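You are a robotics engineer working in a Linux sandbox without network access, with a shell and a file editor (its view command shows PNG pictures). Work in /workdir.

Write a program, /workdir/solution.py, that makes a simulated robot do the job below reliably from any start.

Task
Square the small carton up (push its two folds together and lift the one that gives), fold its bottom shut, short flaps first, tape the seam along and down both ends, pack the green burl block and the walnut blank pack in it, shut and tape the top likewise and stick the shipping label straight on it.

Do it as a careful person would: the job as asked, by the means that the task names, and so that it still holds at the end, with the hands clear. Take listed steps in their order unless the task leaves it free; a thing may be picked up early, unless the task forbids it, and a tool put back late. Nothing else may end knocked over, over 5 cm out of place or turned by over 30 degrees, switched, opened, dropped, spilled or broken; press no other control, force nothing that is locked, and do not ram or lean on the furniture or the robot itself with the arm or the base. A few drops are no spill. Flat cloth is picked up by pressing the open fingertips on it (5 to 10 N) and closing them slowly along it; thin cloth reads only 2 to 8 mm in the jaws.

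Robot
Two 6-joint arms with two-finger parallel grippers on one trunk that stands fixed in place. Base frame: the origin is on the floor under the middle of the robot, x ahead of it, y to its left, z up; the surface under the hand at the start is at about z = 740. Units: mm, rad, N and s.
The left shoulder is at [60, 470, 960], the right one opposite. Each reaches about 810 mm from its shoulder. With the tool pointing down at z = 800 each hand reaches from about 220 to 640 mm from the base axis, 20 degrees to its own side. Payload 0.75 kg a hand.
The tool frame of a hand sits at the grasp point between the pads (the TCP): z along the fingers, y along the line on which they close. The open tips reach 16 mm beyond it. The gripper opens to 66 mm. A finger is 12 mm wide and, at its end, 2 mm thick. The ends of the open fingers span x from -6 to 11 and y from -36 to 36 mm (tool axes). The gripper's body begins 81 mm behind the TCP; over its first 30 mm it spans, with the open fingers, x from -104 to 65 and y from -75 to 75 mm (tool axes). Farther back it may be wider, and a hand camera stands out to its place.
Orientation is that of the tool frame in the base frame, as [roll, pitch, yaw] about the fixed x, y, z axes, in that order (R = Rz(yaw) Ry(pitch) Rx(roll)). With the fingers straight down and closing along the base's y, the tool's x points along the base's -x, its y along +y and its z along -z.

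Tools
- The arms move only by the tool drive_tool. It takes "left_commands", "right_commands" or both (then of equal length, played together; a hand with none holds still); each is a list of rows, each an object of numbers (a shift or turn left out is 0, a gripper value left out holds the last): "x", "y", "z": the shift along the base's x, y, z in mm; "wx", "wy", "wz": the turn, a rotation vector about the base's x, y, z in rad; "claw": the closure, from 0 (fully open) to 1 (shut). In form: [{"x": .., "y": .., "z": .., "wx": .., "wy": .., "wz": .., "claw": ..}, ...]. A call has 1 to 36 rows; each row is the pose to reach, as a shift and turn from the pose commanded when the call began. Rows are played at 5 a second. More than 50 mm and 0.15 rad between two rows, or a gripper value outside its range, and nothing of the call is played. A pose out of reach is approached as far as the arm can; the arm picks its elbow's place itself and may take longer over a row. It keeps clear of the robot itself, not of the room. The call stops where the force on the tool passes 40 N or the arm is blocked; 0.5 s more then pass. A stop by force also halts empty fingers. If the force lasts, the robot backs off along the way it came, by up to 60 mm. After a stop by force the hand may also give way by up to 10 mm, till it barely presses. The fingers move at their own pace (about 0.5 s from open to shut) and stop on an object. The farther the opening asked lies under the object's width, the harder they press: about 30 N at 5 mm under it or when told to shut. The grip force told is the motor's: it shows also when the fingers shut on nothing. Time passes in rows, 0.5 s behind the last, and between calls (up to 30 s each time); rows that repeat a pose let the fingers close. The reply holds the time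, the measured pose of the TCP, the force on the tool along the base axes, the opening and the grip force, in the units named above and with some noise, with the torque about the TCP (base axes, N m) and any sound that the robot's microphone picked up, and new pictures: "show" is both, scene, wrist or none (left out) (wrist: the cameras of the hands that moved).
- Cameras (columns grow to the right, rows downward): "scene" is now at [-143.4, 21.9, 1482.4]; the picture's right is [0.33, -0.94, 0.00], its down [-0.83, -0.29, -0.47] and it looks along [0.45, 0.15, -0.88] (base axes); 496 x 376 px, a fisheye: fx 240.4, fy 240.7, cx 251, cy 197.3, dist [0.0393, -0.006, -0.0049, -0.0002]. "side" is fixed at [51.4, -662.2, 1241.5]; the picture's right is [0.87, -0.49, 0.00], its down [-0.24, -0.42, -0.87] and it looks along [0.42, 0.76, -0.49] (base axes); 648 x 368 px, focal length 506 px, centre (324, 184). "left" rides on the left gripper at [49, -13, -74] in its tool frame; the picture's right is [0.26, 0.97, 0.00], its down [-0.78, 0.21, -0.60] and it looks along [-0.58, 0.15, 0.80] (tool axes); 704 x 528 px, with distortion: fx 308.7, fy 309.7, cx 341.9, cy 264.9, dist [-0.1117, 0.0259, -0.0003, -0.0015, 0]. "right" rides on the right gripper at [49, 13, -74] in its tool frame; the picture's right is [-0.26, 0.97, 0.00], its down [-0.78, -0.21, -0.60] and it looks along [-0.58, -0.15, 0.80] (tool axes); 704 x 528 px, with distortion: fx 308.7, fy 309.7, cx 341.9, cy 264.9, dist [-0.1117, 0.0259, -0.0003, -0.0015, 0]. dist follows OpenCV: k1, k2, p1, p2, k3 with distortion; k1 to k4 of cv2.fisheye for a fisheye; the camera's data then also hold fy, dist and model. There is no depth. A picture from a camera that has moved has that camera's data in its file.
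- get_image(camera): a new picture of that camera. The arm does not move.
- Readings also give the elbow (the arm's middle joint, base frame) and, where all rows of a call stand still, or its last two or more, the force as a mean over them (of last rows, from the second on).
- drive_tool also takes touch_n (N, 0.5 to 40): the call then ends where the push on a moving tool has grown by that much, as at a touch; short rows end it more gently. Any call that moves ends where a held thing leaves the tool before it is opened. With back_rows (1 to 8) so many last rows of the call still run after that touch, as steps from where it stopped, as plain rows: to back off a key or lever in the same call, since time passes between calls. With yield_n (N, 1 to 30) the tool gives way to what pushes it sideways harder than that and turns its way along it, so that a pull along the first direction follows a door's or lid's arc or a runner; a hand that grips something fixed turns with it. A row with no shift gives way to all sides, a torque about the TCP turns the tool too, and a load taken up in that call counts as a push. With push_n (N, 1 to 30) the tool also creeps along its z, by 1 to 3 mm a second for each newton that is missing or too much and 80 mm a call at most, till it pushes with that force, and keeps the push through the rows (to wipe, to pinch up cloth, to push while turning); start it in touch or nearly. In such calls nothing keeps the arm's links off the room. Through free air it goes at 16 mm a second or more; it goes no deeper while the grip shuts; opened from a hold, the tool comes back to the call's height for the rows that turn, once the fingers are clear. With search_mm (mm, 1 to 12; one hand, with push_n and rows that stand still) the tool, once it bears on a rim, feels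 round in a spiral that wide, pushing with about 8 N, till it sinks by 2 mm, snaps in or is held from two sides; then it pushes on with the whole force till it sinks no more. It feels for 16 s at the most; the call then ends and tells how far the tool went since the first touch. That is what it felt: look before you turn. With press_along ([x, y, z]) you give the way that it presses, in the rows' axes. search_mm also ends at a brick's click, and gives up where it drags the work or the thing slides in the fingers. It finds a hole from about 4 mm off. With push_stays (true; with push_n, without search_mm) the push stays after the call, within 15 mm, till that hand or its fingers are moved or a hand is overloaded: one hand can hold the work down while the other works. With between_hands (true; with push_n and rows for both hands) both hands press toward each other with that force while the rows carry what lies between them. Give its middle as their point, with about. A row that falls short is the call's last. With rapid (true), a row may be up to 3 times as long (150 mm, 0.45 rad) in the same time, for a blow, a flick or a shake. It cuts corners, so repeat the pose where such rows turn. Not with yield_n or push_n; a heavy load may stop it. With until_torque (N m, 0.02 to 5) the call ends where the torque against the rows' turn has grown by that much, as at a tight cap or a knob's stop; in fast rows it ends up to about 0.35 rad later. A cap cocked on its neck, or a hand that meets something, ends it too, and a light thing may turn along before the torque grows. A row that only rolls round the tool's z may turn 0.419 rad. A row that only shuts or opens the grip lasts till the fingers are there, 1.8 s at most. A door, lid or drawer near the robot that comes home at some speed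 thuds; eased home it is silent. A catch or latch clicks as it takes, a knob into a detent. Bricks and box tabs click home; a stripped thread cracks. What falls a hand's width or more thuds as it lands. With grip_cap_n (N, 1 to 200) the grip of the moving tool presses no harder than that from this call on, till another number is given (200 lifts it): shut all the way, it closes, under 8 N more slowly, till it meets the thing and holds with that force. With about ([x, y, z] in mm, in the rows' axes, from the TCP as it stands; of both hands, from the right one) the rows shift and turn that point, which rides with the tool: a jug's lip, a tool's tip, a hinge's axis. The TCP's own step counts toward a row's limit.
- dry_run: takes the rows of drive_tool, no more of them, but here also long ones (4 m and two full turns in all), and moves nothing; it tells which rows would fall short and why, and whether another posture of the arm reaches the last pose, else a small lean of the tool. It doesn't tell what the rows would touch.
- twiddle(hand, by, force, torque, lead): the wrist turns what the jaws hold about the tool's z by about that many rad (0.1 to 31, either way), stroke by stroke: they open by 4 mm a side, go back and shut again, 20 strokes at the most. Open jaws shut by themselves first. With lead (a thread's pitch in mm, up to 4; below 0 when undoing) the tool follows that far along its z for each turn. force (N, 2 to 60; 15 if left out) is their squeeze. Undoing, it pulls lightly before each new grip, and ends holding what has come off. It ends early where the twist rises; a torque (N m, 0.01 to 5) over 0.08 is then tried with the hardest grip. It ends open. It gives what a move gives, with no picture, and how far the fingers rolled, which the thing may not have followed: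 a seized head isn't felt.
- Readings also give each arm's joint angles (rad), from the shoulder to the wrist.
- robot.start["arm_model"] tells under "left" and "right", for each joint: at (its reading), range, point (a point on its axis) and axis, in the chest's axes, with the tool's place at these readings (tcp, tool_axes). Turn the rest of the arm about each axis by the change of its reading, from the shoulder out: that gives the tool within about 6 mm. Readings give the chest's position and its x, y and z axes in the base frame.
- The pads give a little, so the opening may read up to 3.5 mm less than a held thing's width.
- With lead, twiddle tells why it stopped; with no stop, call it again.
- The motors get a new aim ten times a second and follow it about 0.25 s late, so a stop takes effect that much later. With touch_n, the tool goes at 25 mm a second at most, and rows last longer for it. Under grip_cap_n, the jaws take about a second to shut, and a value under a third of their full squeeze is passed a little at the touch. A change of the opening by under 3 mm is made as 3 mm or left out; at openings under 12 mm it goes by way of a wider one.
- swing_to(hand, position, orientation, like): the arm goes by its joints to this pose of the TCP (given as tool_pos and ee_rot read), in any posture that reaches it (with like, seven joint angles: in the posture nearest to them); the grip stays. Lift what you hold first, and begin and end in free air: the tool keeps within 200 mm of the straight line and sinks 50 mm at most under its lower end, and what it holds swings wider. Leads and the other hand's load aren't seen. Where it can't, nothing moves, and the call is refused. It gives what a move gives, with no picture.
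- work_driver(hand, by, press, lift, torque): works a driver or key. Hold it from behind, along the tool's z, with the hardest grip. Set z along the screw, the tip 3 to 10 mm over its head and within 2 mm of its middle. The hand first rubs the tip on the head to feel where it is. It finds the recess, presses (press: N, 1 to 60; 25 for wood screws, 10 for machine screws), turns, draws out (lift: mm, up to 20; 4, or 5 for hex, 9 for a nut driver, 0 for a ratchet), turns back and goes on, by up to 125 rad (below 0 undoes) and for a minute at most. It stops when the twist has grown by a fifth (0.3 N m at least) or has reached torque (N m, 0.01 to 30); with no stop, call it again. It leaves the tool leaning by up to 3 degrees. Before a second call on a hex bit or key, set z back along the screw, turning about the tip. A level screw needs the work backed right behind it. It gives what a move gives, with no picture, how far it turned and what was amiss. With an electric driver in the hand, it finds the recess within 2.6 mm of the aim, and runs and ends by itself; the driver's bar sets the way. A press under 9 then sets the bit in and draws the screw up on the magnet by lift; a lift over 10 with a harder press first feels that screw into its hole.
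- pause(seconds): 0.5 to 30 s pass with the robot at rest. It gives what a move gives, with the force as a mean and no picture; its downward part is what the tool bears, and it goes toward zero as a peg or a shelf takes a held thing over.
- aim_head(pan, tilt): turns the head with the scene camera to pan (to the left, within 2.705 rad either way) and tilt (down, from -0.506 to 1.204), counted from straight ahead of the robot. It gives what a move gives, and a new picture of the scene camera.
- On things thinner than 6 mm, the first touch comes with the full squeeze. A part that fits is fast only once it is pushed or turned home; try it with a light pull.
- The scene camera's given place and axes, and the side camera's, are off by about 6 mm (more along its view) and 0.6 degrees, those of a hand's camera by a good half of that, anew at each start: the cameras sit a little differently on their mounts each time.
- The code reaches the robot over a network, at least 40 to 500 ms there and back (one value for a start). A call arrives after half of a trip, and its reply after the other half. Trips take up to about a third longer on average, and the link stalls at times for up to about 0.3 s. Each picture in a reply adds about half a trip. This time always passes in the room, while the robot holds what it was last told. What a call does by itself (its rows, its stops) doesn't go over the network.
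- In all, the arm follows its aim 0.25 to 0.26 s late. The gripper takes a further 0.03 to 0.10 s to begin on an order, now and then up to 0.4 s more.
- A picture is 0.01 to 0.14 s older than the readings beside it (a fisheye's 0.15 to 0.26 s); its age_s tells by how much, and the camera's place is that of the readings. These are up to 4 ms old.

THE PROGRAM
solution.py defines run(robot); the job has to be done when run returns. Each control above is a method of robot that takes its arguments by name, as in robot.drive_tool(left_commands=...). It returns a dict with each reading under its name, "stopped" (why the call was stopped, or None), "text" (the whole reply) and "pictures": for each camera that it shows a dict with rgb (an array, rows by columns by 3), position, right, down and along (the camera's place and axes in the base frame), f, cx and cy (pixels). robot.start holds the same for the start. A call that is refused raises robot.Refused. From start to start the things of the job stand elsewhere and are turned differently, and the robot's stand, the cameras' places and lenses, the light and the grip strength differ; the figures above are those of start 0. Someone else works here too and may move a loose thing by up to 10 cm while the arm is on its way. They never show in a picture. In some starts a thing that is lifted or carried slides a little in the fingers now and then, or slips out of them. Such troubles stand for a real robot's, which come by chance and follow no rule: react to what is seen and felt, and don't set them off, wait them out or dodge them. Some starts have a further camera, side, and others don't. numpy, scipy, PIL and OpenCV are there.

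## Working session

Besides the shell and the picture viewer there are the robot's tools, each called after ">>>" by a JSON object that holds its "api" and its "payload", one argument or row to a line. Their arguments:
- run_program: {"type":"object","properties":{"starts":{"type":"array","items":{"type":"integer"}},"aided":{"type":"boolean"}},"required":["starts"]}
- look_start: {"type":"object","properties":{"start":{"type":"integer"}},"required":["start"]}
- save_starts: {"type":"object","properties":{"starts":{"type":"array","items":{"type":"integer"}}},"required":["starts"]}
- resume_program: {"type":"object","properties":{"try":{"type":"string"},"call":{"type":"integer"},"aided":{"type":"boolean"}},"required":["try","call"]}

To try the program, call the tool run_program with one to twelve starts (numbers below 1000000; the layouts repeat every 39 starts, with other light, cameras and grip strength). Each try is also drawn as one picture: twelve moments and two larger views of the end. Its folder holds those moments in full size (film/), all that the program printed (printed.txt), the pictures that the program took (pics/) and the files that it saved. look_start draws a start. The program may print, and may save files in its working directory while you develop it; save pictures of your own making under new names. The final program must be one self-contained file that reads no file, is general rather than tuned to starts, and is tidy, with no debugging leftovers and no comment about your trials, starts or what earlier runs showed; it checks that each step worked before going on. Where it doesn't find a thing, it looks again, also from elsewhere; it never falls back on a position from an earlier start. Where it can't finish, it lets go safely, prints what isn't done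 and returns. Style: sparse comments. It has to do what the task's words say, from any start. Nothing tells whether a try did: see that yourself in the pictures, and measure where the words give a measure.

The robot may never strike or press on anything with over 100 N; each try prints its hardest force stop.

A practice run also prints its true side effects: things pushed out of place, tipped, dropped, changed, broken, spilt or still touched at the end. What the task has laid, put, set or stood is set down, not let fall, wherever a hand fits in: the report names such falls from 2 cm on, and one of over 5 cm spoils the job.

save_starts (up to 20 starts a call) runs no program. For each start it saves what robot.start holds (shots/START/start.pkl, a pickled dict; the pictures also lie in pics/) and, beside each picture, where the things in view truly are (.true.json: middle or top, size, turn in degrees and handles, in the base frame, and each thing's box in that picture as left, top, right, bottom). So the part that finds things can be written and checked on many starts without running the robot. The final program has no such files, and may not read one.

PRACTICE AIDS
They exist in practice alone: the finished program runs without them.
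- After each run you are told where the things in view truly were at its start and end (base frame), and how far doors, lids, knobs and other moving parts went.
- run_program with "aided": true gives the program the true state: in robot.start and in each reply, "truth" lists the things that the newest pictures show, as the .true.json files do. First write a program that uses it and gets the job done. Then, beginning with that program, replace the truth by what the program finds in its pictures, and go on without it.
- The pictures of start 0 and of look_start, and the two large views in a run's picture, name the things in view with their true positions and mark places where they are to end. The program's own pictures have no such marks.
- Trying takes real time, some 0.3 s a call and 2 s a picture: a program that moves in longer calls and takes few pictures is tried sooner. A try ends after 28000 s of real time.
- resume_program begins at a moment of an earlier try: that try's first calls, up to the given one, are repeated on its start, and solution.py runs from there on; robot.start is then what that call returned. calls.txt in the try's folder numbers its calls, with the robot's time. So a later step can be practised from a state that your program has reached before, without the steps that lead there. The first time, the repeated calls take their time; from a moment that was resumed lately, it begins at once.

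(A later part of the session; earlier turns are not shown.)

View /workdir/v/a.png

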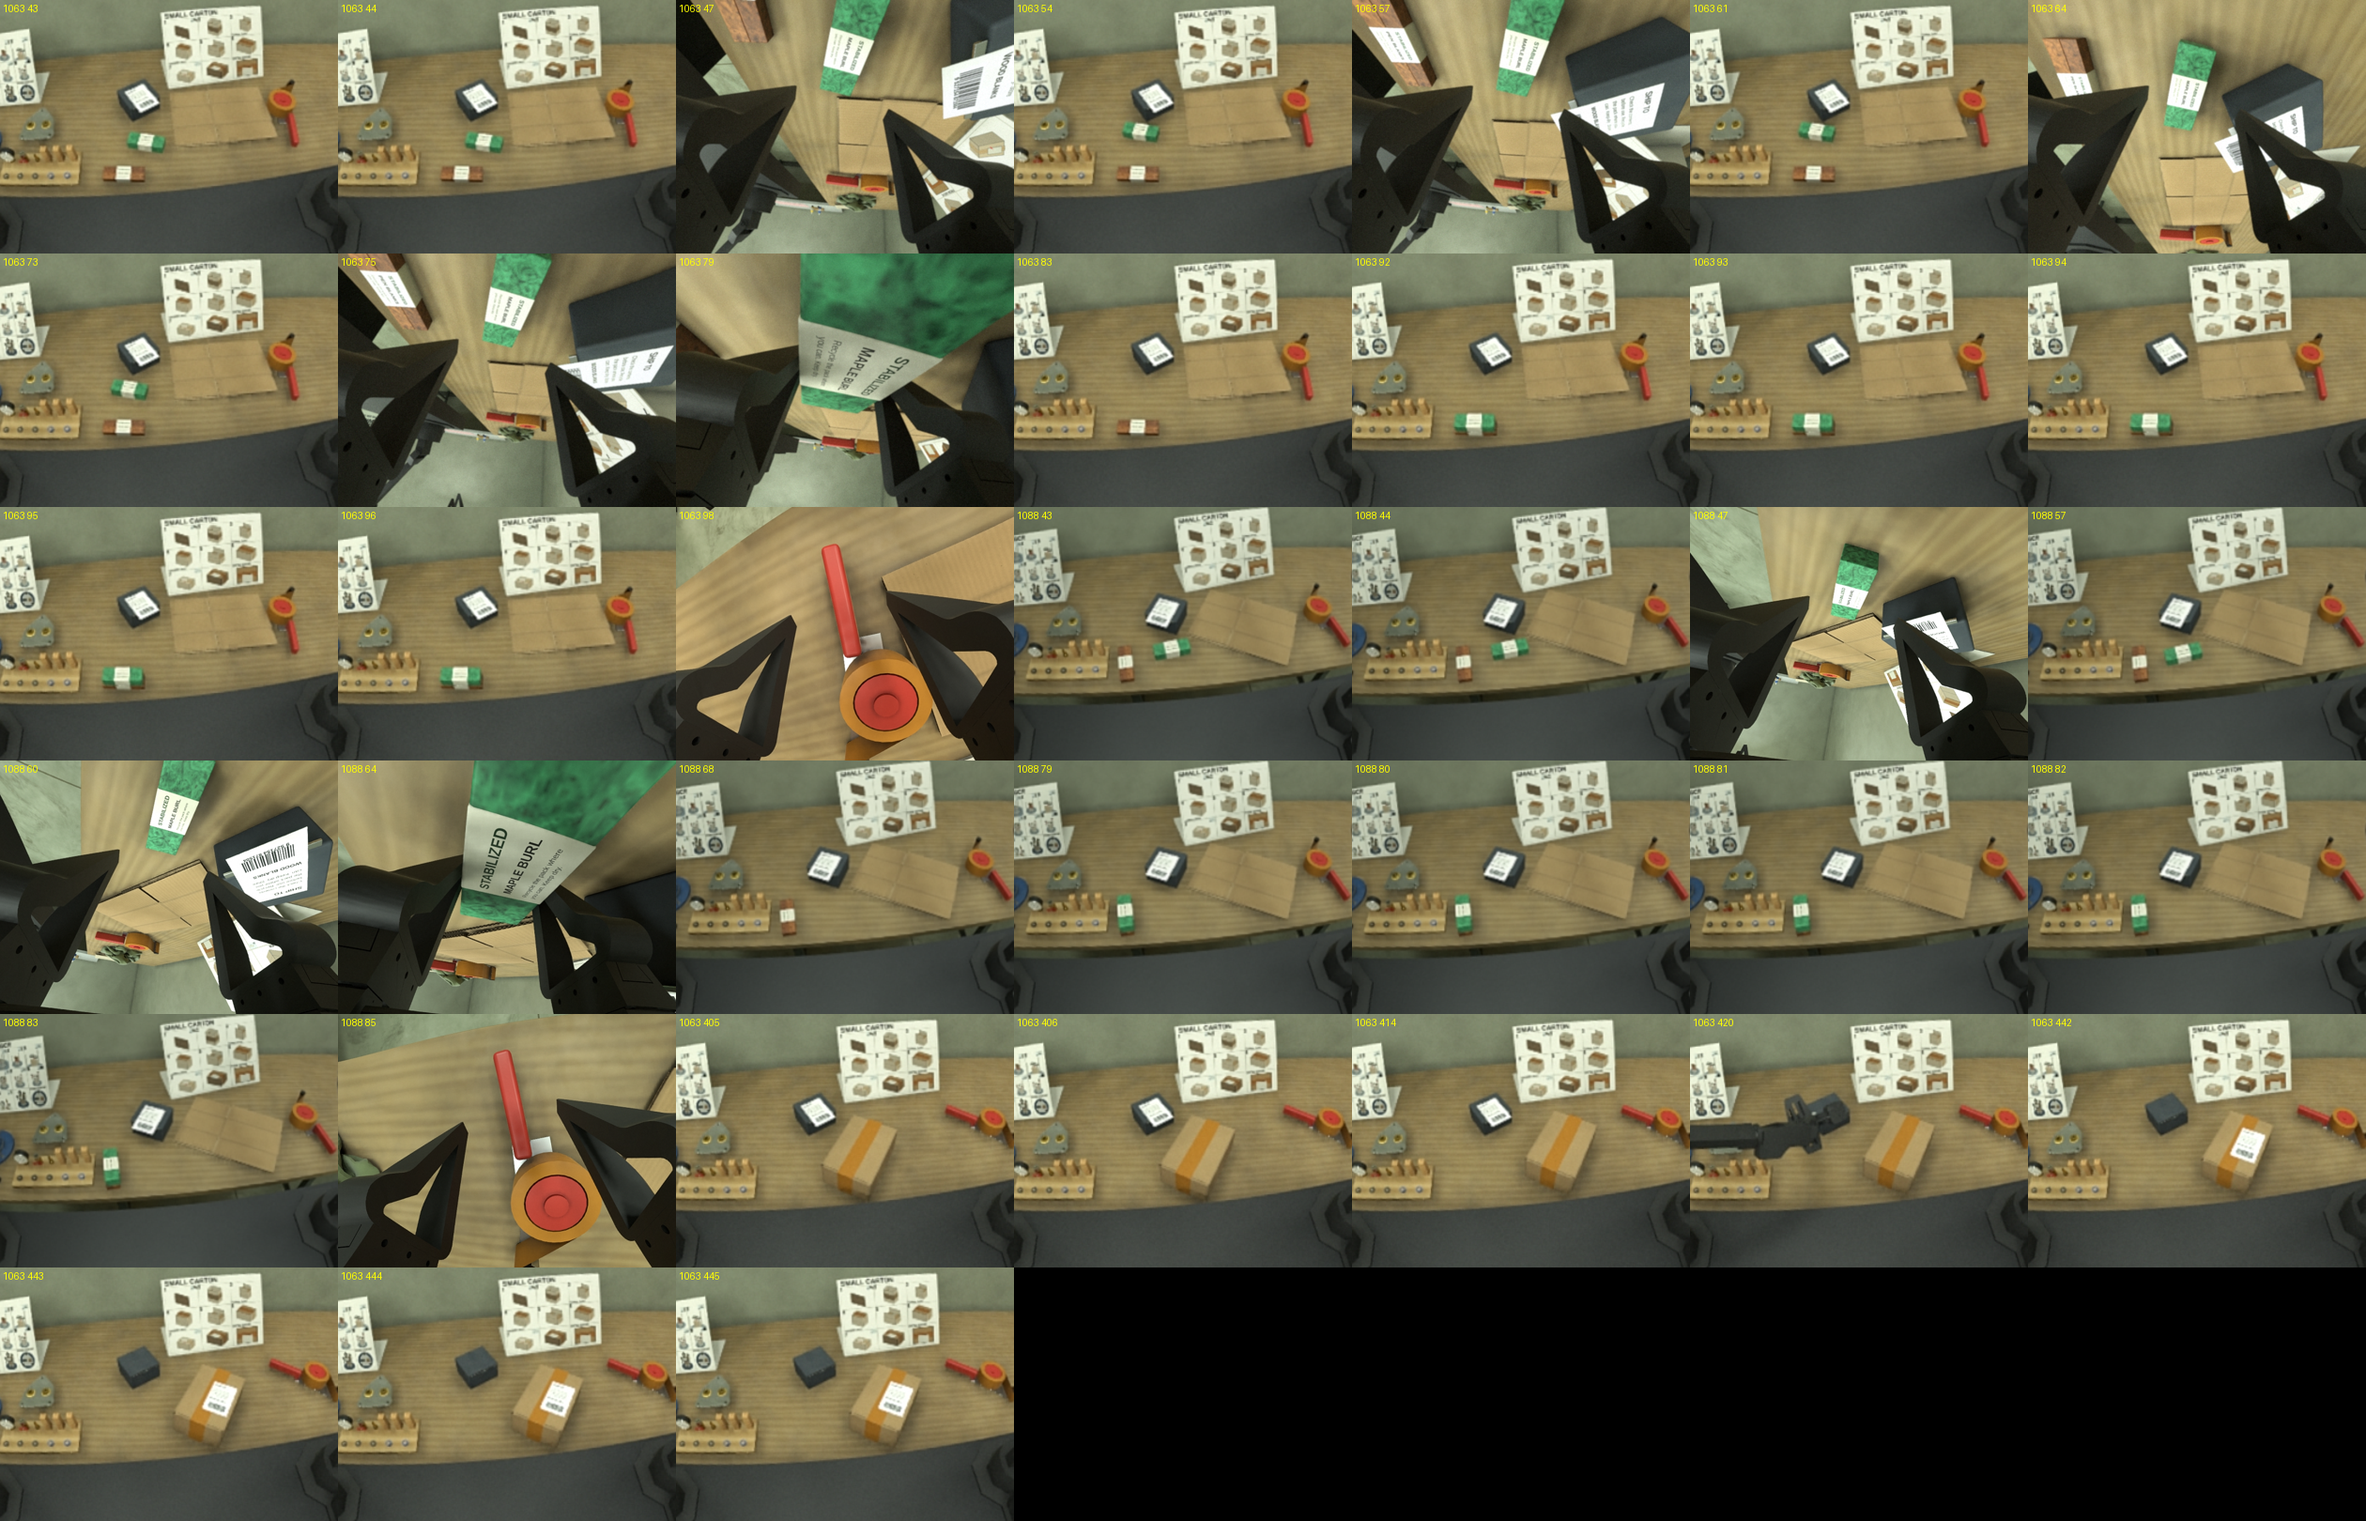

